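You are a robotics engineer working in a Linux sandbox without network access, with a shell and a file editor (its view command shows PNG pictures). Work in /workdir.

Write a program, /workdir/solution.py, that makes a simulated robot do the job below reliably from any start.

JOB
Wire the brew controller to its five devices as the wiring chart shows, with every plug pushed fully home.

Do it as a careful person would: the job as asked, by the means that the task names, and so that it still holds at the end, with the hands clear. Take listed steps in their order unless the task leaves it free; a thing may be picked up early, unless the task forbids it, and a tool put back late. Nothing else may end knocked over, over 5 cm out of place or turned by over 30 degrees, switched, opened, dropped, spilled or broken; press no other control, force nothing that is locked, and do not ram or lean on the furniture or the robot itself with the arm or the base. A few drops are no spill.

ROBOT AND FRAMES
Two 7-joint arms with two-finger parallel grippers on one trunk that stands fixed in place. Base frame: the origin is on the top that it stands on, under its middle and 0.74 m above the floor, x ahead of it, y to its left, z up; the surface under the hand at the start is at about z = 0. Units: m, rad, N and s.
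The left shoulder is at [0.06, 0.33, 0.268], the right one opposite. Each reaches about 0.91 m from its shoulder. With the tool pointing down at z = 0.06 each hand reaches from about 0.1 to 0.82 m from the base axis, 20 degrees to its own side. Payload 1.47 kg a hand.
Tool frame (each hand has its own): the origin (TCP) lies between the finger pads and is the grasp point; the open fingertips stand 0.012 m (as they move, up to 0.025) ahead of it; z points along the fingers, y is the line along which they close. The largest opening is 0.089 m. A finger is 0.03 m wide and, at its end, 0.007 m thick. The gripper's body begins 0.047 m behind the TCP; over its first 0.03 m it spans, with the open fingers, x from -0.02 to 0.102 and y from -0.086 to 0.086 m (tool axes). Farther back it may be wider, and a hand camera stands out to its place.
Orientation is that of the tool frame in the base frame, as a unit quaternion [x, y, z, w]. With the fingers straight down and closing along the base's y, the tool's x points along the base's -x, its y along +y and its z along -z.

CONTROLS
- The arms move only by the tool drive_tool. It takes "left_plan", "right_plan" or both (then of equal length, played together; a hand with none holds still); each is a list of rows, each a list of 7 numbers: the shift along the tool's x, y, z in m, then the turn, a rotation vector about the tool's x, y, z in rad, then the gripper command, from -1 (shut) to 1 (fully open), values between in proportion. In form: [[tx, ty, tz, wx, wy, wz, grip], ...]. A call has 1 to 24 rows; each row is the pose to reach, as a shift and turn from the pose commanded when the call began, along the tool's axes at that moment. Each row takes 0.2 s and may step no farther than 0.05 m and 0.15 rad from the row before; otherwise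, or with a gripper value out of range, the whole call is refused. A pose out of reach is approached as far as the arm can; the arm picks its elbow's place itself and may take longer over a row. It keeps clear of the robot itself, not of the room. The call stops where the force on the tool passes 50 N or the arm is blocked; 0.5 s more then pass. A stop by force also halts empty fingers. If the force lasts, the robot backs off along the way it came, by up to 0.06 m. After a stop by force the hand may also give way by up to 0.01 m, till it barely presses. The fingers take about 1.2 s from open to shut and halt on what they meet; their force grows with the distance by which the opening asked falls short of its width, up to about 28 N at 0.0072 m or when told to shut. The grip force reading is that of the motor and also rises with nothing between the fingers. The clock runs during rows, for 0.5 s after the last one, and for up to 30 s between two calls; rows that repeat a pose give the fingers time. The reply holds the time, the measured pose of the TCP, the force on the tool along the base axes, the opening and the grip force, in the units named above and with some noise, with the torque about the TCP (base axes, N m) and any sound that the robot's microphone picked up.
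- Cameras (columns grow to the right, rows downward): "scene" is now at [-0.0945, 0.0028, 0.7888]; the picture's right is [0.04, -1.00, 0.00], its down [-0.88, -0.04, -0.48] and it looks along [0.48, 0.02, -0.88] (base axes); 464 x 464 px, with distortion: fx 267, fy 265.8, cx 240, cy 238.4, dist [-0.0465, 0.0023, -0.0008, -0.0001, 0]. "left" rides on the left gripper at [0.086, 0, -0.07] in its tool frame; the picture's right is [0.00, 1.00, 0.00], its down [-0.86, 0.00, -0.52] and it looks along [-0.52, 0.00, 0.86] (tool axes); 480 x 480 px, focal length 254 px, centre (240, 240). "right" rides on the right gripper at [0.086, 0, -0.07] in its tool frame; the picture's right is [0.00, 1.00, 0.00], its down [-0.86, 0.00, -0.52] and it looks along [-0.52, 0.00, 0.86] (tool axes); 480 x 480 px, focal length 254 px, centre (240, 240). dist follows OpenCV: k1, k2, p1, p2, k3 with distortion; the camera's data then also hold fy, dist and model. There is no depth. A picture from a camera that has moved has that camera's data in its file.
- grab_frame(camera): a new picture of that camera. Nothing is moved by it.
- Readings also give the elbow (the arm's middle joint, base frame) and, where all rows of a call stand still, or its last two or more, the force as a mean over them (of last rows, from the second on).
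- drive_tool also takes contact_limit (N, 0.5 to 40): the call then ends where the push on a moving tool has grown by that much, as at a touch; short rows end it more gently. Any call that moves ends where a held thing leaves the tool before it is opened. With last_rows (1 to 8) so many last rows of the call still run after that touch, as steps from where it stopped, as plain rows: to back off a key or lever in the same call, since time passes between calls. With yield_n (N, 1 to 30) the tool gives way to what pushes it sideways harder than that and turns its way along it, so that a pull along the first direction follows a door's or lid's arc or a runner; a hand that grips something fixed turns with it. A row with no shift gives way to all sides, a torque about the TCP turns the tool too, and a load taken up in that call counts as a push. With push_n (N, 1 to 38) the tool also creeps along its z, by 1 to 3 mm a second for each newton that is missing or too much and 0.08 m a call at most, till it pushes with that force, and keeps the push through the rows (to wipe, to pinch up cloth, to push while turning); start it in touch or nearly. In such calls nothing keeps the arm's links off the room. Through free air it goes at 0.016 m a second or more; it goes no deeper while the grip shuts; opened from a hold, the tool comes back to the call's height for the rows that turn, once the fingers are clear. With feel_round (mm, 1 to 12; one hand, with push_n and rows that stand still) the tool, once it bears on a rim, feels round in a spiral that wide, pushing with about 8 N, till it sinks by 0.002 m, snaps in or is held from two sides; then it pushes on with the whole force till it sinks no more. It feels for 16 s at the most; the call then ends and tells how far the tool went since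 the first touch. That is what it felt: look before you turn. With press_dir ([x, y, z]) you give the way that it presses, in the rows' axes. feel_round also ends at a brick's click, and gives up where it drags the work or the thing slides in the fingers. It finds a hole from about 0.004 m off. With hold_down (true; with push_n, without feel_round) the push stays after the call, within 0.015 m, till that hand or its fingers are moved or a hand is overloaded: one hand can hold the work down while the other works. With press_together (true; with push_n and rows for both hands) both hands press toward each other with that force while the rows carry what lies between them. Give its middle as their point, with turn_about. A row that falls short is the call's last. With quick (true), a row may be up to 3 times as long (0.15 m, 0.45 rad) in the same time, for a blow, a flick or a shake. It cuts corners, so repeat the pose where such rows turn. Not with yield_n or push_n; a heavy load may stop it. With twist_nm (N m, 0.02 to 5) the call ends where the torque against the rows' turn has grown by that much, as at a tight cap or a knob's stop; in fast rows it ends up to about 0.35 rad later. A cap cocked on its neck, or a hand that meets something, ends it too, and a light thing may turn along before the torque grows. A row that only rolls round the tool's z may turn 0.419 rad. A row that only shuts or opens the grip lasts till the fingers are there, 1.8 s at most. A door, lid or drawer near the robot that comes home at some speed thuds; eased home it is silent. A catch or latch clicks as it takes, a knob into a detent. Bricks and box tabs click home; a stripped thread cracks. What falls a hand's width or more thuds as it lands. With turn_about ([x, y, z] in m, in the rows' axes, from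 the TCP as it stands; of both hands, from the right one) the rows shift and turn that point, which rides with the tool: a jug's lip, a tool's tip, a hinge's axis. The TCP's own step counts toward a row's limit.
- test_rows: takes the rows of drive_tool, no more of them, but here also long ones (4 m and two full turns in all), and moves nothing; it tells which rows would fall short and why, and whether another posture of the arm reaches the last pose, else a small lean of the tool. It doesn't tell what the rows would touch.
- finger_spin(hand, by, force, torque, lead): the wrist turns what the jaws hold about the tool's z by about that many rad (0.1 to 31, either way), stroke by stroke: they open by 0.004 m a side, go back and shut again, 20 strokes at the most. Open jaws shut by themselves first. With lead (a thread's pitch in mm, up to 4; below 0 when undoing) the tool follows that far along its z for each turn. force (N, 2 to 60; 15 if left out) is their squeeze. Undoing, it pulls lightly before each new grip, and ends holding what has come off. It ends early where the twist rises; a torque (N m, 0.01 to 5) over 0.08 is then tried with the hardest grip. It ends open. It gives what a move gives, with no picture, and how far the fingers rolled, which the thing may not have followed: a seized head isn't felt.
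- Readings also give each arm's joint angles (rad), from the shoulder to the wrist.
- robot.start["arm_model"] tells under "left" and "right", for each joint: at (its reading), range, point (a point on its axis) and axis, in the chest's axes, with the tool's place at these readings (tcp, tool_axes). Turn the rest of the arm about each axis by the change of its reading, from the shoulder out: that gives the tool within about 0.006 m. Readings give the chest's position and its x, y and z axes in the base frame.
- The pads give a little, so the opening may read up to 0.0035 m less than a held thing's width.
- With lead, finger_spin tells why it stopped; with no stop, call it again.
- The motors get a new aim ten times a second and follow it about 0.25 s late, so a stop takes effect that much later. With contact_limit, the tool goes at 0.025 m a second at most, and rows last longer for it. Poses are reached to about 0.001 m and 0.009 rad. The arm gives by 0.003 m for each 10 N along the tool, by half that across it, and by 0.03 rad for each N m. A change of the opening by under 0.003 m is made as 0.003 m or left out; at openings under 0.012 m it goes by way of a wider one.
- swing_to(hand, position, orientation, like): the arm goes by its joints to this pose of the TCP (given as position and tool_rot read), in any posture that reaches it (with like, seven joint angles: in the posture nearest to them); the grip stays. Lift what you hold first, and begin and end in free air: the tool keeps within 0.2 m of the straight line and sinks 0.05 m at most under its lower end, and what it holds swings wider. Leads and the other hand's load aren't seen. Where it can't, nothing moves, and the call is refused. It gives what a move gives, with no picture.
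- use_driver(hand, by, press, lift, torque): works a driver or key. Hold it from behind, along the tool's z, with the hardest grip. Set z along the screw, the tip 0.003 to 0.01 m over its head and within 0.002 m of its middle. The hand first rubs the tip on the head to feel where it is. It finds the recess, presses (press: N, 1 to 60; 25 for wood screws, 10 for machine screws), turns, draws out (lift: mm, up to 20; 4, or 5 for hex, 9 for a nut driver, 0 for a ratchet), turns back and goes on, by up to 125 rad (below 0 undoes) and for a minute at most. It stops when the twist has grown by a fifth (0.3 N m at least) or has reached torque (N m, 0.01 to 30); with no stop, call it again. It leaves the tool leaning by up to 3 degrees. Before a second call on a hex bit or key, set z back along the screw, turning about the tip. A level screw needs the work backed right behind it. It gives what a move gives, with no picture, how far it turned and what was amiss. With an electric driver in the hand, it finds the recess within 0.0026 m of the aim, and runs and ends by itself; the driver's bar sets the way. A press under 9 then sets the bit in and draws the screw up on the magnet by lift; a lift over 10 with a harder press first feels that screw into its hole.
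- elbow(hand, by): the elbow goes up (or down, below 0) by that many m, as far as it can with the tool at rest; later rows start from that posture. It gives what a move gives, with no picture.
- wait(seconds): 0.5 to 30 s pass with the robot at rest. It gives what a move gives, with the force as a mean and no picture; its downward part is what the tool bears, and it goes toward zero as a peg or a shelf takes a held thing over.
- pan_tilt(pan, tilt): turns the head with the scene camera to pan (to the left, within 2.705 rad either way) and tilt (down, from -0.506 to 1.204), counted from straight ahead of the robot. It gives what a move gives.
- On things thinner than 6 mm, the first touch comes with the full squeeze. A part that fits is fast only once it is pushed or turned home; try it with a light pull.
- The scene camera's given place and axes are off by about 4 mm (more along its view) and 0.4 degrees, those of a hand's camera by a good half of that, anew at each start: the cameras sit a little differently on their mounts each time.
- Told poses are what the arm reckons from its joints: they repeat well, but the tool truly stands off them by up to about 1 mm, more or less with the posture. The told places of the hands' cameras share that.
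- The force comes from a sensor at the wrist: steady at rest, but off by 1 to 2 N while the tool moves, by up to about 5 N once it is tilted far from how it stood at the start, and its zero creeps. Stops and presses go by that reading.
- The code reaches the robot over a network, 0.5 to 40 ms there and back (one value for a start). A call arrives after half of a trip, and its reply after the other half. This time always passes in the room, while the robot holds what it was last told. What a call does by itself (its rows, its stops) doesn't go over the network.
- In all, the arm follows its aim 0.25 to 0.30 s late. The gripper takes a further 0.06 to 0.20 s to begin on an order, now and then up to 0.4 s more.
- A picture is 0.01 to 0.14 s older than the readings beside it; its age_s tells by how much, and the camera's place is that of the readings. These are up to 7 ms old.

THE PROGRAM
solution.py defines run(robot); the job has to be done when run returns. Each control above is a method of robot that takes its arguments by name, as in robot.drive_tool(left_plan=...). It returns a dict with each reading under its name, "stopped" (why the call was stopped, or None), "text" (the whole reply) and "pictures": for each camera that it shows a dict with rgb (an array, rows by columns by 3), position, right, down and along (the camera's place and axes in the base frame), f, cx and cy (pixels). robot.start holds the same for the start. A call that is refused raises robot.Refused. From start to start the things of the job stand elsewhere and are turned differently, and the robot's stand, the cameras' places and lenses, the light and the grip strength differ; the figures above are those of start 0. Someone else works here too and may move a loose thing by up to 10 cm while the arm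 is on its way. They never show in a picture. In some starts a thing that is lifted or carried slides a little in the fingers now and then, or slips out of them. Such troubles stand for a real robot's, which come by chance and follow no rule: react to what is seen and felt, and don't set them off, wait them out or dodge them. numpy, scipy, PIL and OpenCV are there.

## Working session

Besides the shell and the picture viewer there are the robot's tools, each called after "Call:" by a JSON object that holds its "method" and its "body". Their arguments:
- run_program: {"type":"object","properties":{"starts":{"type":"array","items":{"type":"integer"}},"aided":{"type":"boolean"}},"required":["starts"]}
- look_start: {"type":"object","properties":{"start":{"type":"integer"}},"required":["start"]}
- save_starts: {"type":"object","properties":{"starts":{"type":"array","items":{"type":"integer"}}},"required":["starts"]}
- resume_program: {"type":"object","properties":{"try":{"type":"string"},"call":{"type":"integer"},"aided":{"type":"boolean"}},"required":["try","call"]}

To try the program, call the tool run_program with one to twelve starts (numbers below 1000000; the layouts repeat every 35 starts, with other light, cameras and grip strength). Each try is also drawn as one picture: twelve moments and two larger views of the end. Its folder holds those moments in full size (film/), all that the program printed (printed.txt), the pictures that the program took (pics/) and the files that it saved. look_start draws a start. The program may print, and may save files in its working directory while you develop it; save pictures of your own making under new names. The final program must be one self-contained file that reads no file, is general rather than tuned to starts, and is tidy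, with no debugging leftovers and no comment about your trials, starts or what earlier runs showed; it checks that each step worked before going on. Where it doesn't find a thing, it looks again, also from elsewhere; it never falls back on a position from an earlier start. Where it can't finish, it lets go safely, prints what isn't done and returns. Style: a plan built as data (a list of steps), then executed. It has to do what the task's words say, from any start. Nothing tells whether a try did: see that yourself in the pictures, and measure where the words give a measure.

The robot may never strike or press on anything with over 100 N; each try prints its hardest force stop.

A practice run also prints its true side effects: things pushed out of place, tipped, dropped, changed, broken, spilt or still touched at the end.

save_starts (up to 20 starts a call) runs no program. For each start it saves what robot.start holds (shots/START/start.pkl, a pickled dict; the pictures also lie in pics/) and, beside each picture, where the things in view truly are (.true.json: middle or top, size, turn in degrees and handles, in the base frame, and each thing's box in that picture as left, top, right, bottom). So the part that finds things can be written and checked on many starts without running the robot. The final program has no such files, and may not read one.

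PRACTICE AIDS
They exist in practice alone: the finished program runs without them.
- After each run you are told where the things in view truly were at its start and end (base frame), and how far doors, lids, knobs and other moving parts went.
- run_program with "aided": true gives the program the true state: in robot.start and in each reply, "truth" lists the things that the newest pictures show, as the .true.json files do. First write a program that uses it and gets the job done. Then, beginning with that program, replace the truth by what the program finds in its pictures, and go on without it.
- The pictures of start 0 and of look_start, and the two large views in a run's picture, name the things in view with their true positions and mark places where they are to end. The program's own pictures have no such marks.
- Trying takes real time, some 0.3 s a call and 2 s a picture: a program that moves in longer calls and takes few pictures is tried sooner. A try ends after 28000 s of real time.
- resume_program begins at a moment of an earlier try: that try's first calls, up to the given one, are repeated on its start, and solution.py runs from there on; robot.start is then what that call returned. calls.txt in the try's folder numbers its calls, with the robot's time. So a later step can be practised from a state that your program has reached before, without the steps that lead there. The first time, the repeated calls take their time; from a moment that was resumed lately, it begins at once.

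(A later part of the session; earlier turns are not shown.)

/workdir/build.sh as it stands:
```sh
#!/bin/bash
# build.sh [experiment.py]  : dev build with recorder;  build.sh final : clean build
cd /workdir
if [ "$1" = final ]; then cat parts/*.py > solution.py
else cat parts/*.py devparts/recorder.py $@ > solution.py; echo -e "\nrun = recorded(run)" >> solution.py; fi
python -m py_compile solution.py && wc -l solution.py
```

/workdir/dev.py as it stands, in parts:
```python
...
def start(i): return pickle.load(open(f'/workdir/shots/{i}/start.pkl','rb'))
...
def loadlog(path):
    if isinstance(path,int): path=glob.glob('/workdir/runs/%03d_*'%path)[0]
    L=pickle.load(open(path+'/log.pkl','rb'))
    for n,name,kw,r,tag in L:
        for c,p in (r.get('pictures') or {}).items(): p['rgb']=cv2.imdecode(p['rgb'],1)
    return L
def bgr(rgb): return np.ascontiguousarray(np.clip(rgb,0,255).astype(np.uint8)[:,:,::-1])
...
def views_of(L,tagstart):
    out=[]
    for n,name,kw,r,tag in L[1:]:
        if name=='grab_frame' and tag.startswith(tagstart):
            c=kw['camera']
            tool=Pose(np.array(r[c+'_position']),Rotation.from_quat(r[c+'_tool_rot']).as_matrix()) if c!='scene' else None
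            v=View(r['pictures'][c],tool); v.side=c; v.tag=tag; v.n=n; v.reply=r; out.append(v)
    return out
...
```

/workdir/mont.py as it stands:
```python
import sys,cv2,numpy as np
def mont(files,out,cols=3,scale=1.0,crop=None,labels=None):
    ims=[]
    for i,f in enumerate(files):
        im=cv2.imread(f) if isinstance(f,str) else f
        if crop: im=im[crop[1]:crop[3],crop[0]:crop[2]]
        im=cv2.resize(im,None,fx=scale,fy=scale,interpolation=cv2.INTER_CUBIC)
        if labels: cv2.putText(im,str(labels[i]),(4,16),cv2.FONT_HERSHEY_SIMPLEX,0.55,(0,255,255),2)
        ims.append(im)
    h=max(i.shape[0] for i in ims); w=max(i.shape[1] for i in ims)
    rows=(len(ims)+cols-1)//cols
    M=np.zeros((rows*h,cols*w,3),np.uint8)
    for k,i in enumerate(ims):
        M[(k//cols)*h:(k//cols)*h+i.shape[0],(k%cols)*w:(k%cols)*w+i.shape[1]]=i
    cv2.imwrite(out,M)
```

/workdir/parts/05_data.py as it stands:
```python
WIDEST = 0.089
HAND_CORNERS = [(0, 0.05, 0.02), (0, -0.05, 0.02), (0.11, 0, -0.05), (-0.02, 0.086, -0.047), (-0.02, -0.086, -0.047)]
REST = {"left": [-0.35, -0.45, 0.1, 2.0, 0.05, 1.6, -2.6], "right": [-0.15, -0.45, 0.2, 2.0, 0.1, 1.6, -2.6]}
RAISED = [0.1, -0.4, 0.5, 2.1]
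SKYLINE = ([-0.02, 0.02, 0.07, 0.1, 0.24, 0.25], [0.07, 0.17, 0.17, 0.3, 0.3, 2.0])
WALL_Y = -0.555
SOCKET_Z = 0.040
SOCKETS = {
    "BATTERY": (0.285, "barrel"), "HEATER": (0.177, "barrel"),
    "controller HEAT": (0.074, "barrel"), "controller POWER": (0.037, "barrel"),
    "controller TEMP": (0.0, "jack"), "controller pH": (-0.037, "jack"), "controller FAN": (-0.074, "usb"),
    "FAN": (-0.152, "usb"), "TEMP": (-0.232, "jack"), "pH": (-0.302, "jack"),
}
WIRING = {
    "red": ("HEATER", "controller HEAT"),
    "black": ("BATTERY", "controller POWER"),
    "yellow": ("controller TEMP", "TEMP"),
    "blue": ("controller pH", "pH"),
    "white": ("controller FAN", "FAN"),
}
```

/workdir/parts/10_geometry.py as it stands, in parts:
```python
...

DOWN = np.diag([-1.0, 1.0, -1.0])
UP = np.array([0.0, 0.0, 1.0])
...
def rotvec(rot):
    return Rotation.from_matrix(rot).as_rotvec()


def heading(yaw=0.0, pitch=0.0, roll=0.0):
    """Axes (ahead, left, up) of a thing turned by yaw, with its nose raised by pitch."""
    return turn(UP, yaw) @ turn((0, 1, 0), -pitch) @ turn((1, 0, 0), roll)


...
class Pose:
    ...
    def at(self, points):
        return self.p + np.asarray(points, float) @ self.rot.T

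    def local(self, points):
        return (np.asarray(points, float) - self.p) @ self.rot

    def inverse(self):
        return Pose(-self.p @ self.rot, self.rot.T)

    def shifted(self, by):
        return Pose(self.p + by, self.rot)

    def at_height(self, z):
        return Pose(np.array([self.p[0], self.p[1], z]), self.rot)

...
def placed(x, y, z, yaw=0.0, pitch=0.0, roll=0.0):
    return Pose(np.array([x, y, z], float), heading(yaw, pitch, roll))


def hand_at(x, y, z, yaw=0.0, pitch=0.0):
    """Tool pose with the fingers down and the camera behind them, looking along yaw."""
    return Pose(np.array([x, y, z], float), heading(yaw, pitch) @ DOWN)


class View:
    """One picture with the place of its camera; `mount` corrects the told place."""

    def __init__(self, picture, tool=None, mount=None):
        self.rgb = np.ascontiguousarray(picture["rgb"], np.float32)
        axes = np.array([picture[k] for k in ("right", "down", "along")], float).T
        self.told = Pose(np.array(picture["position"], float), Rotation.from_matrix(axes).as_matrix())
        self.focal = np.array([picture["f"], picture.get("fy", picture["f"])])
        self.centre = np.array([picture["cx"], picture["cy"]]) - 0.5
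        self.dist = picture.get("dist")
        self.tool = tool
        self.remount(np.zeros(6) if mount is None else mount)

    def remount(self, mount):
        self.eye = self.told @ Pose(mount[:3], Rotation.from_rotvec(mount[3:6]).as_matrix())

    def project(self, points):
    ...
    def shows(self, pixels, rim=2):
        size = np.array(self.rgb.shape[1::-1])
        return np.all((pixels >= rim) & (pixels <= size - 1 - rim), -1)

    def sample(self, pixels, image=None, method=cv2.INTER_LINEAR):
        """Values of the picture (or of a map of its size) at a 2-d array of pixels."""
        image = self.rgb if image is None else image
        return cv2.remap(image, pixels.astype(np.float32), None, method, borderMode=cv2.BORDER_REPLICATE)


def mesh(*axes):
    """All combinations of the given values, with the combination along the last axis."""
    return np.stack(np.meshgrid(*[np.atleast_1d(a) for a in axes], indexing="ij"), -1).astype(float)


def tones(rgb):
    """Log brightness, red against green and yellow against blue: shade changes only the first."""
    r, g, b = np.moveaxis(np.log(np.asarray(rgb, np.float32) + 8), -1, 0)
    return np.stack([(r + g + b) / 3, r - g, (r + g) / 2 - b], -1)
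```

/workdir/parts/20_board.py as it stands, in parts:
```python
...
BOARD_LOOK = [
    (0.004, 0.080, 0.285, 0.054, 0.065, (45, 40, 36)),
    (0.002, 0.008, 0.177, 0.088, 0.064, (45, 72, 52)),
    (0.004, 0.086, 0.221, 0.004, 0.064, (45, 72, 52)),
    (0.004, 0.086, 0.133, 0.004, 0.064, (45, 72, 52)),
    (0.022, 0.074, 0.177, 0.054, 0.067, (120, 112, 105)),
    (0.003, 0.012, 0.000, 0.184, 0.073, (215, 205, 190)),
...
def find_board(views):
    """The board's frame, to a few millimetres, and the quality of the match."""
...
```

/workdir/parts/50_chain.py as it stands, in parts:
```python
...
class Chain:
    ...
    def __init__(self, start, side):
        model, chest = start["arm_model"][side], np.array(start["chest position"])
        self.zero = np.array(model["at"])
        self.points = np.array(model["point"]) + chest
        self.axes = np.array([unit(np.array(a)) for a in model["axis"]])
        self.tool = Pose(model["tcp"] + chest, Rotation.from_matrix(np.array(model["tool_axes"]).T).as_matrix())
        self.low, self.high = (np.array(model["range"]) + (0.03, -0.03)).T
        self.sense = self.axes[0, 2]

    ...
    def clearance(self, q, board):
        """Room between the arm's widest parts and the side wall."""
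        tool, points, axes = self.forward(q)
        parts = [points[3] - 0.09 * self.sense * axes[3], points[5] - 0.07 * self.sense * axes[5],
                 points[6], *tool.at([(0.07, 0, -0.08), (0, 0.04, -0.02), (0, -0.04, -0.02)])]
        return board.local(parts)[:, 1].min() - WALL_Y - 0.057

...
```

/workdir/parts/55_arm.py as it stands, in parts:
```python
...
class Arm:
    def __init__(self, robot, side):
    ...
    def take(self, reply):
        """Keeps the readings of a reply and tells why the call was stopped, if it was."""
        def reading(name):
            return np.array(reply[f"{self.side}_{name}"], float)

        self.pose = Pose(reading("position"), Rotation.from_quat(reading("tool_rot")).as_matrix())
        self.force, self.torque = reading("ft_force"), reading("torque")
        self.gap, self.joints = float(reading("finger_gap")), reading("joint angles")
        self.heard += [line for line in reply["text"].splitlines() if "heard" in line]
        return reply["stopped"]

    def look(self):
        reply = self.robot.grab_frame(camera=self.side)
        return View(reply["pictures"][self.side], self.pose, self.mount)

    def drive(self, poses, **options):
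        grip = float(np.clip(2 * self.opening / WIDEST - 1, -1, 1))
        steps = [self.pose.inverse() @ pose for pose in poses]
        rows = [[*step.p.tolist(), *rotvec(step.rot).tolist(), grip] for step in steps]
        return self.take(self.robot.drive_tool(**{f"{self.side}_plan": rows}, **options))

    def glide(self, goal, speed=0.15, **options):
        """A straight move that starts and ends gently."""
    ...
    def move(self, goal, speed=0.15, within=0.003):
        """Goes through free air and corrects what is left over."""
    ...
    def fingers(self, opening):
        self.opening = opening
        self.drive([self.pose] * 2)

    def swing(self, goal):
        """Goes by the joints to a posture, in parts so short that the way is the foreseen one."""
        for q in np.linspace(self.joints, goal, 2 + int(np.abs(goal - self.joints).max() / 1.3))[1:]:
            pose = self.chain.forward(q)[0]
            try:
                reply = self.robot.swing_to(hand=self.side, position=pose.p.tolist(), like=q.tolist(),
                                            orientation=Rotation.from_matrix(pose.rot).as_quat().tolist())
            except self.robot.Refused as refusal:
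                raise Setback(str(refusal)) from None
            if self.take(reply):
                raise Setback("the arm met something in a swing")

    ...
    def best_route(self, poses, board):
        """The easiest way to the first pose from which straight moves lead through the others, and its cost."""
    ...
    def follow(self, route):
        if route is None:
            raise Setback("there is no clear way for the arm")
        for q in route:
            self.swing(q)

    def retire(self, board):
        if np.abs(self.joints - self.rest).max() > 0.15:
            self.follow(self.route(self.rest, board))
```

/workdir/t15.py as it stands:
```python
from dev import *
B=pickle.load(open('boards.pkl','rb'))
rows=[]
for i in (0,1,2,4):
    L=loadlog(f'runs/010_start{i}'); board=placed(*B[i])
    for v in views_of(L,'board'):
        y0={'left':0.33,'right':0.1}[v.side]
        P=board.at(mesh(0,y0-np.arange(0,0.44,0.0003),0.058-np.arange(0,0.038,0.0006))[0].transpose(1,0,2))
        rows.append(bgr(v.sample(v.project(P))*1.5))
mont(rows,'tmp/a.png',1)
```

View /workdir/tmp/a.png

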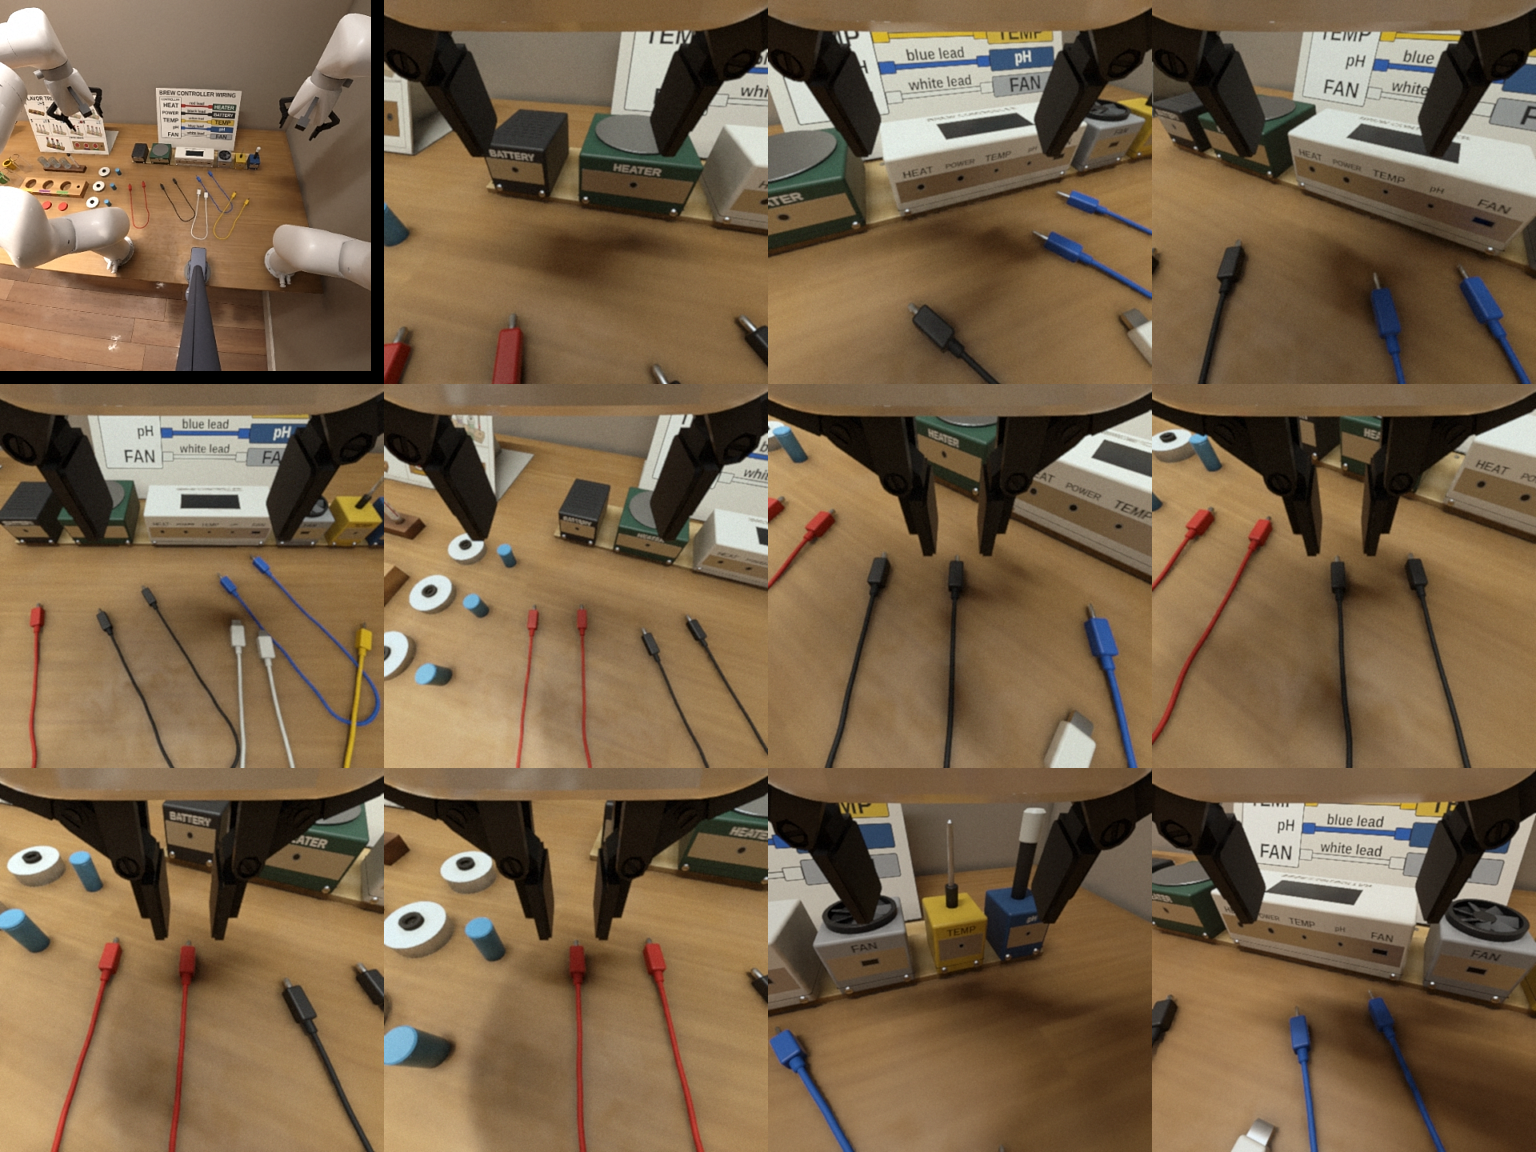

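```bash
cd /workdir && python - <<'EOF'
s=open('dev.py').read()
s=s.replace("""    for n,name,kw,r,tag in L[1:]:
        if name=='grab_frame' and""","""    for n,name,kw,r,tag in L:
        if 'left_position' in r: last=r
        if name=='grab_frame' and""").replace("tool=Pose(np.array(r[c+'_position']),Rotation.from_quat(r[c+'_tool_rot'])","tool=Pose(np.array(last[c+'_position']),Rotation.from_quat(last[c+'_tool_rot'])").replace("v.reply=r;","v.reply=r; v.last=last;")
open('dev.py','w').write(s)
EOF
python t15.py && python -c "
from dev import *
L=loadlog('runs/010_start0')
for v in views_of(L,'')[1:12]:
    m=v.tool.inverse()@v.told; print(v.tag,m.p,rotvec(m.rot),v.focal)
print({k:v for k,v in v.reply.items() if k not in ('pictures','truth')})
"
```

```text
board [ 0.0851 -0.0001 -0.0709] [-0.4221 -0.4253  1.5293] [253.5 253.5]
board [ 0.0855 -0.0005 -0.0704] [-0.4248 -0.4277  1.5282] [253.5 253.5]
board [ 0.0855 -0.0004 -0.0705] [-0.4242 -0.4245  1.5288] [253.5 253.5]
high [ 0.0857 -0.0005 -0.0706] [-0.4241 -0.427   1.5291] [253.5 253.5]
high [ 0.0855 -0.0005 -0.071 ] [-0.4258 -0.4251  1.5311] [253.5 253.5]
hover black plug [ 0.0857  0.0001 -0.0706] [-0.4237 -0.4258  1.5303] [253.5 253.5]
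hover black plug [ 0.0857 -0.     -0.0705] [-0.4247 -0.4269  1.5278] [253.5 253.5]
hover red plug [ 0.0857 -0.0003 -0.0707] [-0.4232 -0.4271  1.5274] [253.5 253.5]
hover red plug [ 0.0854 -0.0003 -0.0703] [-0.4233 -0.4247  1.5287] [253.5 253.5]
board [ 0.0864  0.0005 -0.0693] [-0.4243 -0.4245  1.5292] [253.5 253.5]
board [ 0.0864  0.0003 -0.0693] [-0.4257 -0.4254  1.5283] [253.5 253.5]
{'stopped': None, 'text': 'taken', 'taken': ''}
```

View /workdir/tmp/a.png

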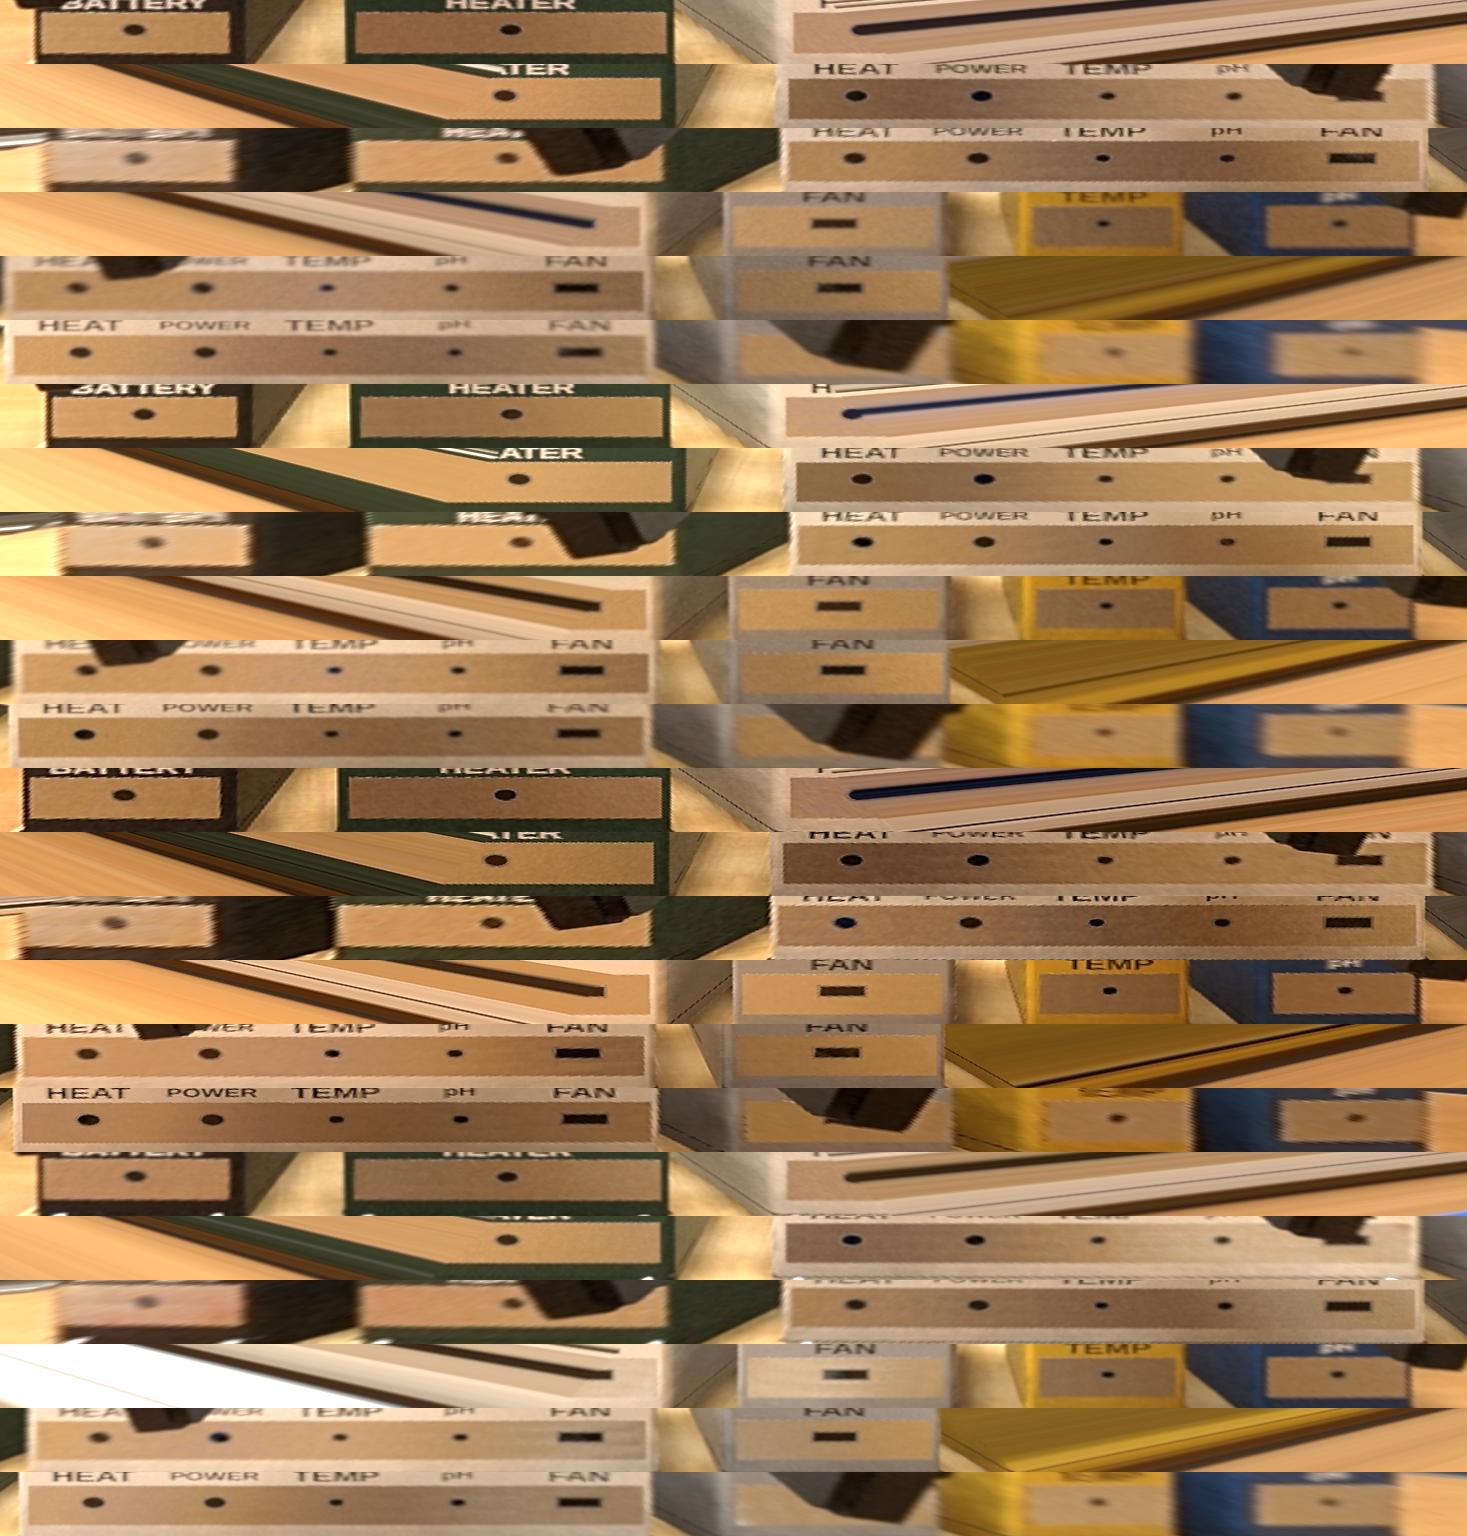

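```bash
cd /workdir && cat > parts/25_holes.py <<'EOF'
def socket_pose(board, socket):
    return board @ placed(0.0, SOCKETS[socket][0], SOCKET_Z)


def find_hole(view, board, socket, reach=0.009):
    """The pixel of a socket's hole, sought round the place where it should show, or None."""
    def ticks(half):
        return np.arange(-round(half / step), round(half / step) + 1) * step

    step, mouth, kind = 0.00025, socket_pose(board, socket), KINDS[SOCKETS[socket][1]]
    half = np.array(kind.hole) / 2
    spots = np.abs(mesh(ticks(half[0] + 0.003), ticks(half[1] + 0.003)))
    outside = (spots - half).max(-1) if kind.flat else np.linalg.norm(spots, axis=-1) - half[0]
    template = np.tanh(outside / 0.0008).astype(np.float32)
    points = mouth.at(mesh(0, ticks(half[0] + 0.003 + reach), ticks(half[1] + 0.003 + reach))[0])
    patch = tones(view.sample(view.project(points), method=cv2.INTER_CUBIC).clip(0))[..., 0]
    match = cv2.matchTemplate(patch, template, cv2.TM_CCOEFF_NORMED)
    peak = np.array(np.unravel_index(match.argmax(), match.shape))
    if match.max() < 0.7 or np.any(peak == 0) or np.any(peak + 1 == match.shape):
        return None
    peak = np.array(ndimage.center_of_mass(np.maximum(match - match.max() + 0.05, 0)))
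    pixel = view.project(mouth.at([0, *((peak - (len(match) - 1) / 2) * step)]))
    return pixel if view.shows(pixel, 12) and np.linalg.norm(mouth.p - view.eye.p) < 0.3 else None


def fit_board(views, board):
    """The board's frame and the errors of the hand cameras' mounts that together explain the holes seen."""
    sides = sorted({view.side for view in views})
    sightings = [(view, socket, find_hole(view, board, socket)) for view in views for socket in SOCKETS]
    sightings = [sighting for sighting in sightings if sighting[2] is not None]

    def unpack(x):
        return board @ placed(x[0], x[1], x[2], x[3]), dict(zip(sides, x[4:].reshape(-1, 6)))

    def misses(x):
        frame, mounts = unpack(x)
        for view in views:
            view.remount(mounts[view.side])
        return np.array([view.project(socket_pose(frame, socket).p) - pixel for view, socket, pixel in sightings])

    spread = np.r_[0.02, 0.02, 0.0004, 0.05, np.tile([0.002, 0.002, 0.003, 0.004, 0.004, 0.004], len(sides))]
    fit = least_squares(lambda x: np.r_[misses(x).ravel() / 0.6, x / spread], 0 * spread,
                        x_scale=spread, loss="soft_l1", f_scale=2.0)
    good = np.linalg.norm(misses(fit.x), axis=1) < 2 if sightings else []
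    return *unpack(fit.x), {(view.side, socket) for (view, socket, _), ok in zip(sightings, good) if ok}


EOF
python - <<'EOF'
s=open('parts/05_data.py').read()
s=s.replace('SOCKET_Z = 0.040','''

@dataclass(frozen=True)
class Kind:
    """A kind of plug: the body's width, the metal tip's length and section, the socket's hole."""
    width: float
    tip: float
    section: tuple
    hole: tuple
    flat: bool = False


KINDS = {
    "barrel": Kind(0.013, 0.011, (0.0055, 0.0055), (0.0063, 0.0063)),
    "jack": Kind(0.013, 0.015, (0.0035, 0.0035), (0.0044, 0.0044)),
    "usb": Kind(0.017, 0.011, (0.012, 0.0045), (0.0135, 0.0056), flat=True),
}
SOCKET_Z = 0.040''')
open('parts/05_data.py','w').write(s)
s=open('parts/10_geometry.py').read()
s=s.replace("def __init__(self, picture, tool=None, mount=None):","def __init__(self, picture, side=None, tool=None, mount=None):").replace("        self.tool = tool\n","        self.side, self.tool = side, tool\n")
open('parts/10_geometry.py','w').write(s)
s=open('parts/55_arm.py').read()
s=s.replace("[self.side], self.pose, self.mount)","[self.side], self.side, self.pose, self.mount)")
open('parts/55_arm.py','w').write(s)
s=open('dev.py').read()
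s=s.replace("View(r['pictures'][c],tool); v.side=c;","View(r['pictures'][c],c,tool);")
open('dev.py','w').write(s)
EOF
cat > t16.py <<'EOF'
from dev import *
B=pickle.load(open('boards.pkl','rb'))
S=[]
for i,run in ((8,9),(0,10),(1,10),(2,10),(3,10),(4,10),(9,10)):
    L=loadlog(f'runs/{run:03d}_start{i}'); board=placed(*B[i]); V=views_of(L,'board'); t=time.time()
    sight=[(v,s,find_hole(v,board,s)) for v in V for s in SOCKETS]; sight=[x for x in sight if x[2] is not None]
    b,m,good=fit_board(V,board)
    res=np.array([v.project(socket_pose(b,s).p)-p for v,s,p in sight])
    print(i,b.p,'%.4f'%b.yaw,len(sight),len(good),'rms %.2f'%res.std(),m['left']*1000,m['right']*1000,'%.1fs'%(time.time()-t))
    S.append((V,b,m,sight))
# joint fit with socket offsets
names=list(SOCKETS)
def f(x,ret=False):
    off=x[:30].reshape(10,3); fs=x[30:33]; out=[off.ravel()/0.005,[off[2:7].mean(0)[0]/1e-5,off[2:7].mean(0)[1]/1e-5,(off[2,0]-off[6,0])/1e-4]]; rs=[]
    for k,(V,b,m,sight) in enumerate(S):
        y=x[33+16*k:49+16*k]; bb=b@placed(y[0],y[1],0,y[3])
        for v in V: v.remount(y[4:10] if v.side=='left' else y[10:16])
        r=np.array([(v.project(socket_pose(bb,s).at(off[names.index(s)]))-v.centre)*(1+fs[0])+v.centre-p for v,s,p in sight]); rs.append(r)
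        out+=[r.ravel()/0.5,y[4:]/np.tile([0.002,0.002,0.003,0.004,0.004,0.004],2),[y[2]]]
    out.append(fs/0.05)
    return rs if ret else np.concatenate(out)
r=least_squares(f,np.zeros(33+16*len(S)),x_scale=1e-3,loss='soft_l1',f_scale=2)
for n,o in zip(names,r.x[:30].reshape(10,3)): print(n,o*1000,SOCKETS[n][0]+o[1])
print('f',r.x[30],[round(x.std(),2) for x in f(r.x,True)])
for k in range(len(S)): y=r.x[33+16*k:49+16*k]; print((S[k][1]@placed(y[0],y[1],0,y[3])).p,S[k][1].yaw+y[3],y[4:]*1000)
EOF
python t16.py
```

```text
8 [0.514  0.0508 0.0001] 0.0030 25 14 rms 0.85 [-0.812   0.3709  2.8854  2.3436 -2.1545 -0.9648] [-1.6574 -1.1445 -0.2561 -1.579   0.7873 -0.6121] 0.4s
0 [0.4638 0.0002 0.    ] 0.0006 27 14 rms 0.80 [ 1.572  -0.4259  1.662   0.0406  1.0052 -1.4197] [-0.0597  0.1497  0.5444  0.5115  0.4817 -0.1421] 0.4s
1 [ 0.5146  0.0504 -0.    ] 0.0017 27 14 rms 0.77 [ 1.2756  0.3391 -1.6342  0.6203 -0.7689 -0.8015] [-0.6077  0.5283  1.452   0.4525  0.3573  0.484 ] 0.4s
2 [ 0.5146 -0.0497  0.0001] 0.0007 28 14 rms 0.85 [ 1.2072 -2.5369  3.9703  0.6891  0.1595 -0.314 ] [ 1.4674 -1.7851 -1.674  -0.3349  4.407   1.1433] 0.4s
3 [0.4641 0.0513 0.0001] 0.0009 27 14 rms 0.80 [ 2.1795 -0.143   0.1019  0.1099 -2.8926  1.1937] [ 2.1228 -0.3621  4.4893 -1.2086  3.7269 -1.945 ] 0.4s
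4 [ 0.4141 -0.0507  0.    ] -0.0008 27 14 rms 0.79 [-0.0599 -1.1321  3.4632  3.1669 -0.694  -2.9258] [ 0.7266  0.1416 -2.7522 -0.6626  0.7091  1.5752] 0.4s
9 [ 0.5143 -0.099   0.0002] 0.0024 27 14 rms 0.81 [ 0.6115 -2.5727  0.2593  1.471  -2.6255 -1.082 ] [ 3.1623 -1.7663  3.5653 -1.3029  2.322   1.7015] 0.4s
BATTERY [-1.159   4.2047  2.517 ] 0.28920469360867396
HEATER [-0.1167  1.1142  1.3546] 0.17811422058275567
controller HEAT [0.0066 0.1851 0.9554] 0.0741851021626414
controller POWER [0.0249 0.114  0.8561] 0.03711395301538287
controller TEMP [0.0757 0.0168 0.7876] 1.6807324377640495e-05
controller pH [-0.1126 -0.0901  0.7864] -0.037090130703596534
controller FAN [ 0.0054 -0.2258  0.6351] -0.07422579886627327
FAN [-0.9824 -0.0875  1.3854] -0.15208746200234163
TEMP [ 0.6579 -0.4489 -0.1024] -0.2324488677676476
pH [ 0.3237 -1.1007  0.0063] -0.30310068030738013
f -0.00196542737165451 [np.float64(0.31), np.float64(0.16), np.float64(0.19), np.float64(0.14), np.float64(0.2), np.float64(0.25), np.float64(0.19)]
[0.5141 0.0506 0.0001] 0.004396056760141415 [-1.0635  1.0372  1.5287  2.1703  0.299  -0.182  -1.9537 -0.5653 -0.9568 -1.7649  0.652   0.3595]
[0.4639 0.     0.    ] 0.0021691180002871235 [ 1.2219  0.1645  0.3201 -0.5396  4.0305 -0.6954 -0.2772  0.8676 -0.1652  1.0742  0.242   0.5203]
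[ 0.5146  0.0502 -0.    ] 0.0033226800091270634 [ 1.1452  0.9692 -3.0698  0.2106  1.2128 -0.0618 -0.8551  1.2704  0.7453  1.1168  0.1624  1.149 ]
[ 0.5146 -0.0498  0.0001] 0.0026621524271288276 [ 0.7623 -1.9675  2.6173  0.2933  3.665   0.4486  1.1088 -1.1777 -2.3869 -0.2756  4.9359  1.6491]
[0.4641 0.0511 0.0001] 0.0025654641454631423 [ 2.1131  0.4498 -1.3102 -0.546  -0.978   1.9595  1.8914  0.2798  3.7956 -1.0756  3.6837 -1.3965]
[ 0.4142 -0.0509  0.    ] 0.0009131356877095082 [-0.2965 -0.4812  2.0858  2.8024  1.8828 -2.3312  0.5372  0.8071 -3.4537 -0.4747  0.3794  2.2581]
[ 0.5144 -0.0992  0.0002] 0.0037314102712215757 [ 0.5333 -1.9551 -1.1417  1.05   -0.7987 -0.259   3.0206 -1.1699  2.8619 -1.326   1.787   2.6484]
```

```bash
cd /workdir && cat >> t16.py <<'EOF'
for mode in ('free','zsame','xsame','both'):
  def f(x,ret=False):
    off=x[:30].reshape(10,3).copy(); fs=x[30:33]; out=[off.ravel()/0.02]; rs=[]
    if mode in('zsame','both'): off[:,2]=off[0,2]
    if mode in('xsame','both'): off[:,0]=off[0,0]
    for k,(V,b,m,sight) in enumerate(S):
        y=x[33+12*k:45+12*k]; bb=placed(round((b.p[0]-0.015)/0.05)*0.05+0.015,round(b.p[1]/0.05)*0.05,0)
        for v in V: v.remount(y[:6] if v.side=='left' else y[6:])
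        r=np.array([(v.project(socket_pose(bb,s).at(off[names.index(s)]))-v.centre)*(1+fs[0])+v.centre-p for v,s,p in sight]); rs.append(r)
        out+=[r.ravel()/0.3,y/np.tile([0.002,0.002,0.003,0.004,0.004,0.004],2)]
    out.append(fs/0.05)
    return (rs,off) if ret else np.concatenate(out)
  r=least_squares(f,np.zeros(33+12*len(S)),x_scale=1e-3,loss='soft_l1',f_scale=2)
  rs,off=f(r.x,True); print(mode,r.cost,r.x[30],[round(float(x.std()),2) for x in rs]); print((off*1000).T.round(1))
  print(r.x[33:].reshape(-1,6).mean(0)*1000,r.x[33:].reshape(-1,6).std(0)*1000)
EOF
python t16.py | tail -20
```

```text
free 141.48596701528163 -0.003954717501869341 [0.31, 0.22, 0.21, 0.14, 0.29, 0.38, 0.22]
[[-4.5 -1.6 -1.  -0.8 -0.6 -0.7 -0.4 -1.4  3.8  3.1]
 [ 3.5  1.5  0.6  0.5  0.3  0.2 -0.   0.2 -1.2 -3. ]
 [ 4.3  1.9  1.3  1.2  1.1  1.1  0.9  1.8 -2.4 -1.8]]
[0.3812 0.0726 0.0727 0.2356 2.5983 0.5563] [1.2384 1.2938 2.2405 1.8991 3.1658 2.0334]
zsame 148.023977509822 0.0011318410742629755 [0.34, 0.21, 0.22, 0.16, 0.3, 0.36, 0.24]
[[-0.6 -0.7 -0.8 -0.8 -0.7 -0.7 -0.6 -0.5 -0.5 -0.5]
 [ 5.5  1.3  0.3  0.3  0.3  0.3  0.3  0.2  0.3  0.3]
 [ 1.1  1.1  1.1  1.1  1.1  1.1  1.1  1.1  1.1  1.1]]
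[ 0.6065  0.0089 -0.0588 -0.0631  1.1641  0.2857] [1.2515 1.3    2.2462 2.1997 3.1758 1.9632]
xsame 148.63731580860338 0.0007290524178767645 [0.35, 0.2, 0.23, 0.16, 0.3, 0.36, 0.24]
[[-0.7 -0.7 -0.7 -0.7 -0.7 -0.7 -0.7 -0.7 -0.7 -0.7]
 [ 5.4  1.3  0.4  0.3  0.3  0.2  0.2  0.2  0.3  0.4]
 [ 1.2  1.1  1.   1.   1.1  1.   1.   1.1  1.2  1.2]]
[ 0.6423 -0.0001 -0.0581  0.039   0.9692  0.7719] [1.255  1.2972 2.2445 2.0524 3.1841 1.9624]
both 151.78800094175443 0.0007676746055208582 [0.35, 0.22, 0.23, 0.16, 0.3, 0.35, 0.25]
[[-0.7 -0.7 -0.7 -0.7 -0.7 -0.7 -0.7 -0.7 -0.7 -0.7]
 [ 5.4  1.3  0.3  0.3  0.3  0.2  0.2  0.2  0.3  0.4]
 [ 1.1  1.1  1.1  1.1  1.1  1.1  1.1  1.1  1.1  1.1]]
[ 0.6469  0.0188 -0.0573  0.0151  0.876   0.6969] [1.2591 1.2961 2.2447 2.1027 3.2224 2.065 ]
```

```bash
cd /workdir && python - <<'EOF'
def sub(f,*pairs):
    s=open(f).read()
    for a,b in pairs:
        assert a in s,(f,a)
        s=s.replace(a,b)
    open(f,'w').write(s)
sub('parts/05_data.py',('0.285, "barrel"','0.290, "barrel"'),('0.177, "barrel"','0.178, "barrel"'),
 ('HAND_CORNERS = [(0, 0.05, 0.02), (0, -0.05, 0.02), (0.11, 0, -0.05), (-0.02, 0.086, -0.047), (-0.02, -0.086, -0.047)]',
  'HAND_CORNERS = [(0, 0.05, -0.02), (0, -0.05, -0.02), (-0.11, 0, 0.05), (0.02, 0.086, 0.047), (0.02, -0.086, 0.047)]'))
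sub('parts/20_board.py',('0.285, 0.054','0.290, 0.054'),('0.177, 0.088','0.178, 0.088'),('0.221, 0.004','0.222, 0.004'),('0.133, 0.004','0.134, 0.004'),('0.177, 0.054','0.178, 0.054'))
s=open('parts/10_geometry.py').read()
a=s.index('def hand_at('); b=s.index('class View')
open('parts/10_geometry.py','w').write(s[:a]+s[b:])
sub('parts/10_geometry.py',('DOWN = np.diag([-1.0, 1.0, -1.0])','# A hand\'s pose has the axes ahead, left and up when its fingers point down; DOWN turns them into the tool\'s.\nDOWN = np.diag([-1.0, 1.0, -1.0])'),('side=None, tool=None','side=None, hand=None'),('self.side, self.tool = side, tool','self.side, self.hand = side, hand'))
sub('parts/50_chain.py',('Rotation.from_matrix(np.array(model["tool_axes"]).T).as_matrix())','Rotation.from_matrix(np.array(model["tool_axes"]).T).as_matrix() @ DOWN)'),('[(0.07, 0, -0.08), (0, 0.04, -0.02), (0, -0.04, -0.02)]','[(-0.07, 0, 0.08), (0, 0.04, 0.02), (0, -0.04, 0.02)]'))
sub('parts/55_arm.py',('reading("tool_rot")).as_matrix())','reading("tool_rot")).as_matrix() @ DOWN)'),('[*step.p.tolist(), *rotvec(step.rot).tolist(), grip]','[*(DOWN @ step.p).tolist(), *(DOWN @ rotvec(step.rot)).tolist(), grip]'),('Rotation.from_matrix(pose.rot).as_quat()','Rotation.from_matrix(pose.rot @ DOWN).as_quat()'))
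sub('dev.py',("[c+'_tool_rot']).as_matrix())","[c+'_tool_rot']).as_matrix()@DOWN)"))
EOF
cat > devparts/aided1.py <<'EOF'
def say(*a):
    print(*[np.round(x,4).tolist() if isinstance(x,np.ndarray) else round(float(x),4) if isinstance(x,(float,np.floating)) else x for x in a])
def true_plugs(robot,colour,board):
    out=[]
    for t in robot.truth:
        if t['name']==colour+' plug':
            kind=KINDS[SOCKETS[WIRING[colour][0]][1]]
            P=placed(*t['centre'],np.radians(t['yaw']+90))@placed(t['size'][2]/2-kind.tip,0,0)
            if t['centre'][2]<0.025: out.append(P)
    return out
def run(robot):
    board,score=find_board([View(p) for p in robot.start['pictures'].values()])
    arms={s:Arm(robot,s) for s in ('left','right')}
    for a in arms.values(): a.retire(board)
    V=[]; robot.tag='board'
    for side,views in (('left',[(0.23,0.2),(0.04,-0.35),(0.04,0.45)]),('right',[(-0.23,-0.3),(-0.04,0.3),(-0.04,-0.45)])):
        a=arms[side]
        for y,yaw in views:
            a.follow(a.best_route([board@placed(0,y,0,yaw)@placed(-0.045,0,0.115,0,0.3)],board)[1]); a.drive([a.pose]); V.append(a.look())
        a.retire(board)
    board,m,good=fit_board(V,board); say('board',board.p,board.yaw,len(good))
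    for s in arms: arms[s].mount=m[s]
    todo=[(c,k) for c in WIRING for k in (0,1)]
    while todo:
        for a in arms.values(): a.retire(board)
        robot.tag='scene'; robot.grab_frame(camera='scene')
        free={c:sorted(true_plugs(robot,c,board),key=lambda P:-P.p[1]) for c in WIRING}
        opts=[]
        for c,k in todo:
            if not free[c]: continue
            P=free[c][min(k,len(free[c])-1)]; y=SOCKETS[WIRING[c][k]][0]; lp=board.local(P.p)
            cost=5*(-lp[0])
            for c2 in free:
                for Q in free[c2]:
                    if Q is P: continue
                    q=board.local(Q.p); cost+=np.interp(abs(q[1]-y),[0.025,0.06],[1,0])*np.interp(-q[0],[0.08,0.2],[4,1])
            if len(free[c])==2: cost+=2*((y-lp[1])*(1 if k else -1)>0.05)
            opts.append((cost,c,k,P))
        if not opts: print('lost',todo); break
        cost,c,k,P=min(opts,key=lambda o:o[0]); todo.remove((c,k)); socket=WIRING[c][k]; kind=KINDS[SOCKETS[socket][1]]
        P=P.at_height(0.0065); grasp=P@placed(-0.018,0,0.0205); held=grasp.inverse()@P
        mouth=socket_pose(board,socket); home=mouth@held.inverse(); ready=home@placed(-kind.tip-0.006,0,0)
        path=[grasp.at_height(0.17),grasp,grasp.at_height(0.1),(ready@placed(-0.015,0,0)).at_height(0.1),ready,home]
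        R={s:a.best_route(path,board) for s,a in arms.items()}; side=min(R,key=lambda s:R[s][0]); a=arms[side]
        say('==',robot.n,c,socket,side,'cost',cost,'strain',R[side][0],board.local(P.p),P.yaw,'flip' if R[side][1] and R[side][1][-1][5]<0 else '')
        try:
            if R[side][1] is None: continue
            a.follow(R[side][1]); robot.tag='high '+c; a.opening=kind.width+0.011; a.fingers(a.opening); a.look()
            a.move(grasp.at_height(0.09)); robot.tag='hover '+c; a.look()
            Q=min(true_plugs(robot,c,board) or [P],key=lambda Q:np.linalg.norm(Q.p-P.p)).at_height(0.0065); grasp=Q@placed(-0.018,0,0.0205)
            a.move(grasp.at_height(0.048),within=0.0005); robot.tag='low '+c; a.look()
            stop=a.glide(grasp,0.03,contact_limit=4); 
            if stop: say('touch',a.pose.p,a.force)
            a.fingers(0); say('gap',a.gap,a.force,grasp.local(a.pose.p))
            held=placed(Q.at([0,0,0])@a.pose.rot[:,0]-a.pose.p@a.pose.rot[:,0],0,0.0065-a.pose.p[2])
            held.rot=a.pose.rot.T@heading(a.pose.yaw)
            robot.tag='grasped '+c; a.look()
            home=mouth@held.inverse(); ready=home@placed(-kind.tip-0.006,0,0)
            a.move(grasp.at_height(0.1)); a.move((ready@placed(-0.015,0,0)).at_height(0.1),0.1); robot.tag='above '+c+' '+socket; a.look(); a.move(ready,0.05,within=0.0003)
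            robot.tag='ready '+c+' '+socket; a.look(); zero=a.force.copy(); tz=a.torque.copy(); a.heard=[]
            def state(w): say('  ',w,np.round(mouth.local((a.pose@held).at([kind.tip,0,0]))*1000,1),np.round(np.degrees(rotvec(a.pose.rot@home.rot.T)),1),np.round(a.force-zero,1),np.round(a.torque-tz,2),a.heard[-1:] or '')
            robot.tag='push'
            stop=a.glide(home@placed(0.002,0,0),0.012,contact_limit=3); state('touch')
            depth=mouth.local((a.pose@held).at([kind.tip,0,0]))[0]
            if depth<0.002:
                a.drive([a.pose]*3,feel_round=4,push_n=8,press_dir=[-1,0,0]); state('felt')
            for n in range(14):
                f=mouth.rot.T@(a.force-zero)
                if -f[0]>33 or (any('snap' in h for h in a.heard) and -f[0]>15): break
                tip=(a.pose@held).at([kind.tip,0,0])+mouth.rot@np.array([0.002,*np.clip(0.00015*f[1:],-0.001,0.001)])
                a.drive([Pose(tip,mouth.rot)@placed(-kind.tip,0,0)@held.inverse()]); state('push')
            for n in range(3):
                f=a.force-zero
                if np.linalg.norm(f)<2: break
                a.drive([a.pose.shifted(f*0.00025)]); state('ease')
            robot.tag='home '+c+' '+socket; a.look()
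            a.fingers(kind.width+0.008); a.move(a.pose.at_height(0.1)); robot.tag='after '+c+' '+socket; a.look(); a.move(a.pose.shifted([-0.02,0,0.06]))
            say('RESULT',c,socket,a.heard)
        except Setback as e:
            say('SETBACK',str(e),robot.last['text'][-400:]); return
    for a in arms.values(): a.retire(board)
    robot.tag='scene'; robot.grab_frame(camera='scene')
EOF
./build.sh devparts/aided1.py
```

```text
620 solution.py
```

Call:
{"method": "run_program", "body": {"starts": [0], "aided": true}}

```text
start 0: the program ran to its end; ended at 423 s after 385 calls; force stops 1, the hardest at 172 N; side effects: none; picture: runs/011_start0/film.png
truly, at the start (base frame, m): red lead middle [0.263, 0.216, 0.003]; red plug middle [0.388, 0.271, 0.007], turned -79.0 degrees; red plug middle [0.391, 0.205, 0.007], turned -80.0 degrees; black lead middle [0.279, 0.141, 0.004]; black plug middle [0.403, 0.142, 0.007], turned -105.0 degrees; black plug middle [0.404, 0.079, 0.007], turned -105.0 degrees; blue lead middle [0.296, 0.038, 0.003]; blue plug middle [0.431, 0.027, 0.007], turned -109.0 degrees; blue plug middle [0.409, -0.037, 0.007], turned -109.0 degrees; white lead middle [0.261, -0.125, 0.003]; white plug middle [0.391, -0.095, 0.007], turned -92.0 degrees; white plug middle [0.388, -0.163, 0.007], turned -92.0 degrees; yellow lead middle [0.175, -0.219, 0.003]; yellow plug middle [0.309, -0.208, 0.007], turned -100.0 degrees; yellow plug middle [0.298, -0.275, 0.007], turned -100.0 degrees; airlock bell middle [0.395, 0.385, 0.019], turned -90.0 degrees
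truly, at the end (base frame, m): red lead middle [0.326, 0.123, 0.018]; red plug middle [0.451, 0.178, 0.042], turned -90.0 degrees; red plug middle [0.451, 0.074, 0.041], turned -90.0 degrees; black lead middle [0.331, 0.061, 0.014]; black plug middle [0.45, 0.135, 0.007], turned -52.0 degrees; black plug middle [0.452, 0.037, 0.042], turned -90.0 degrees; blue lead middle [0.344, -0.155, 0.023]; blue plug middle [0.454, -0.037, 0.042], turned -90.0 degrees; blue plug middle [0.454, -0.302, 0.042], turned -91.0 degrees; white lead middle [0.327, -0.122, 0.017]; white plug middle [0.451, -0.074, 0.042], turned -89.0 degrees; white plug middle [0.451, -0.152, 0.042], turned -89.0 degrees; yellow lead middle [0.338, -0.124, 0.023]; yellow plug middle [0.454, 0.0, 0.042], turned -89.0 degrees; yellow plug middle [0.454, -0.232, 0.042], turned -90.0 degrees; airlock bell middle [0.395, 0.385, 0.019], turned -90.0 degrees
-1.2, 0.4, -0.1] [-0.03, -0.01, 0.0] 
   push [10.8, 0.7, 2.3] [0.2, 0.4, -0.1] [-5.1, 0.0, 1.8] [-0.06, 0.03, -0.01] 
   push [11.2, 0.2, 2.4] [-0.3, 0.2, -0.1] [-8.0, -0.3, 3.8] [-0.06, 0.06, -0.02] 
   push [12.8, 0.2, 2.1] [0.3, 0.2, -0.2] [-7.8, -0.5, 2.2] [-0.04, 0.09, -0.02] 
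   push [14.3, 0.4, 2.1] [-0.3, -0.3, 0.4] [-8.0, -0.2, 2.2] [-0.09, 0.11, -0.03] ['heard: snap']
   push [15.2, 0.4, 2.0] [0.0, 0.2, 0.1] [-10.9, -0.3, 4.3] [-0.07, 0.02, 0.04] ['heard: snap']
   push [15.2, 0.3, 2.0] [-0.1, 0.4, 0.1] [-13.7, -0.4, 3.8] [-0.07, 0.0, 0.05] ['heard: snap']
   push [15.2, 0.3, 2.0] [-0.2, 0.4, 0.1] [-18.0, 1.0, 5.8] [-0.04, 0.07, 0.1] ['heard: snap']
   ease [15.2, 0.3, 2.1] [-0.1, 0.3, -0.2] [-6.5, 0.8, -3.5] [-0.08, 0.15, 0.07] ['heard: snap']
   ease [15.2, 0.3, 2.1] [-0.1, -0.2, -0.2] [-3.5, 0.5, -3.6] [-0.05, 0.17, 0.0] ['heard: snap']
   ease [15.2, 0.3, 2.1] [-0.1, -0.3, -0.2] [-2.9, 0.5, -2.5] [-0.05, 0.12, 0.01] ['heard: snap']
RESULT yellow TEMP ['heard: snap']
== 341 red HEATER left cost 3.1533 strain 0.1391 [-0.0648, 0.2761, 0.0065] 0.5061 
gap 0.0129 [-0.3, 0.2, 0.4] [0.0001, 0.0003, -0.0005]
   touch [1.6, 0.3, 1.2] [0.0, 0.2, -0.1] [-4.3, 1.9, 6.6] [0.03, -0.11, 0.06] 
   felt [6.4, 0.2, 1.5] [-0.8, 2.9, -1.7] [-6.0, -8.1, -5.3] [-0.13, 0.25, -0.15] 
   push [6.5, 0.4, 1.3] [0.1, 0.5, -0.1] [-12.0, -4.3, -0.6] [-0.12, 0.26, -0.13] 
   push [6.5, 0.4, 1.3] [0.3, 0.2, -0.2] [-16.5, -3.8, 2.1] [-0.06, 0.27, -0.09] 
   push [6.6, 0.3, 1.3] [0.1, 0.2, 0.3] [-19.8, -2.3, 2.7] [-0.05, 0.32, -0.06] 
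   push [10.3, 0.3, 1.6] [-0.2, -0.5, 0.3] [-15.7, -2.2, 0.1] [-0.05, 0.3, -0.08] ['heard: snap']
   ease [10.3, 0.4, 1.6] [-0.3, -0.7, 0.3] [-7.2, -2.3, -4.0] [-0.05, 0.35, -0.17] ['heard: snap']
   ease [10.3, 0.4, 1.7] [-0.2, -0.9, 0.4] [-6.4, -0.5, -2.4] [-0.02, 0.28, -0.13] ['heard: snap']
   ease [10.2, 0.4, 1.8] [-0.3, -1.1, 0.5] [-2.6, -1.0, -5.4] [-0.02, 0.27, -0.12] ['heard: snap']
RESULT red HEATER ['heard: snap']
== 377 black BATTERY left cost 0.0236 strain 0.6198 [-0.0047, 0.1428, 0.0065] 0.6632 
SETBACK the hand met something on its way ft joints allow a turn about the tool's z of: [0.873, -5.934]
chest position: [-0.0001, 0.0, 0.268]
chest axes: [[1.0, 0.0, 0.0001], [0.0, 1.0, 0.0], [-0.0001, 0.0, 1.0]]
head pan, tilt: [0.044, 1.072]
stops so far: 1, the hardest at 172 N
stopped in row 2 (left hand): the force on the tool passed its limit at 172 N (the readings are from after the stop); the commanded pose is now the measured one
```

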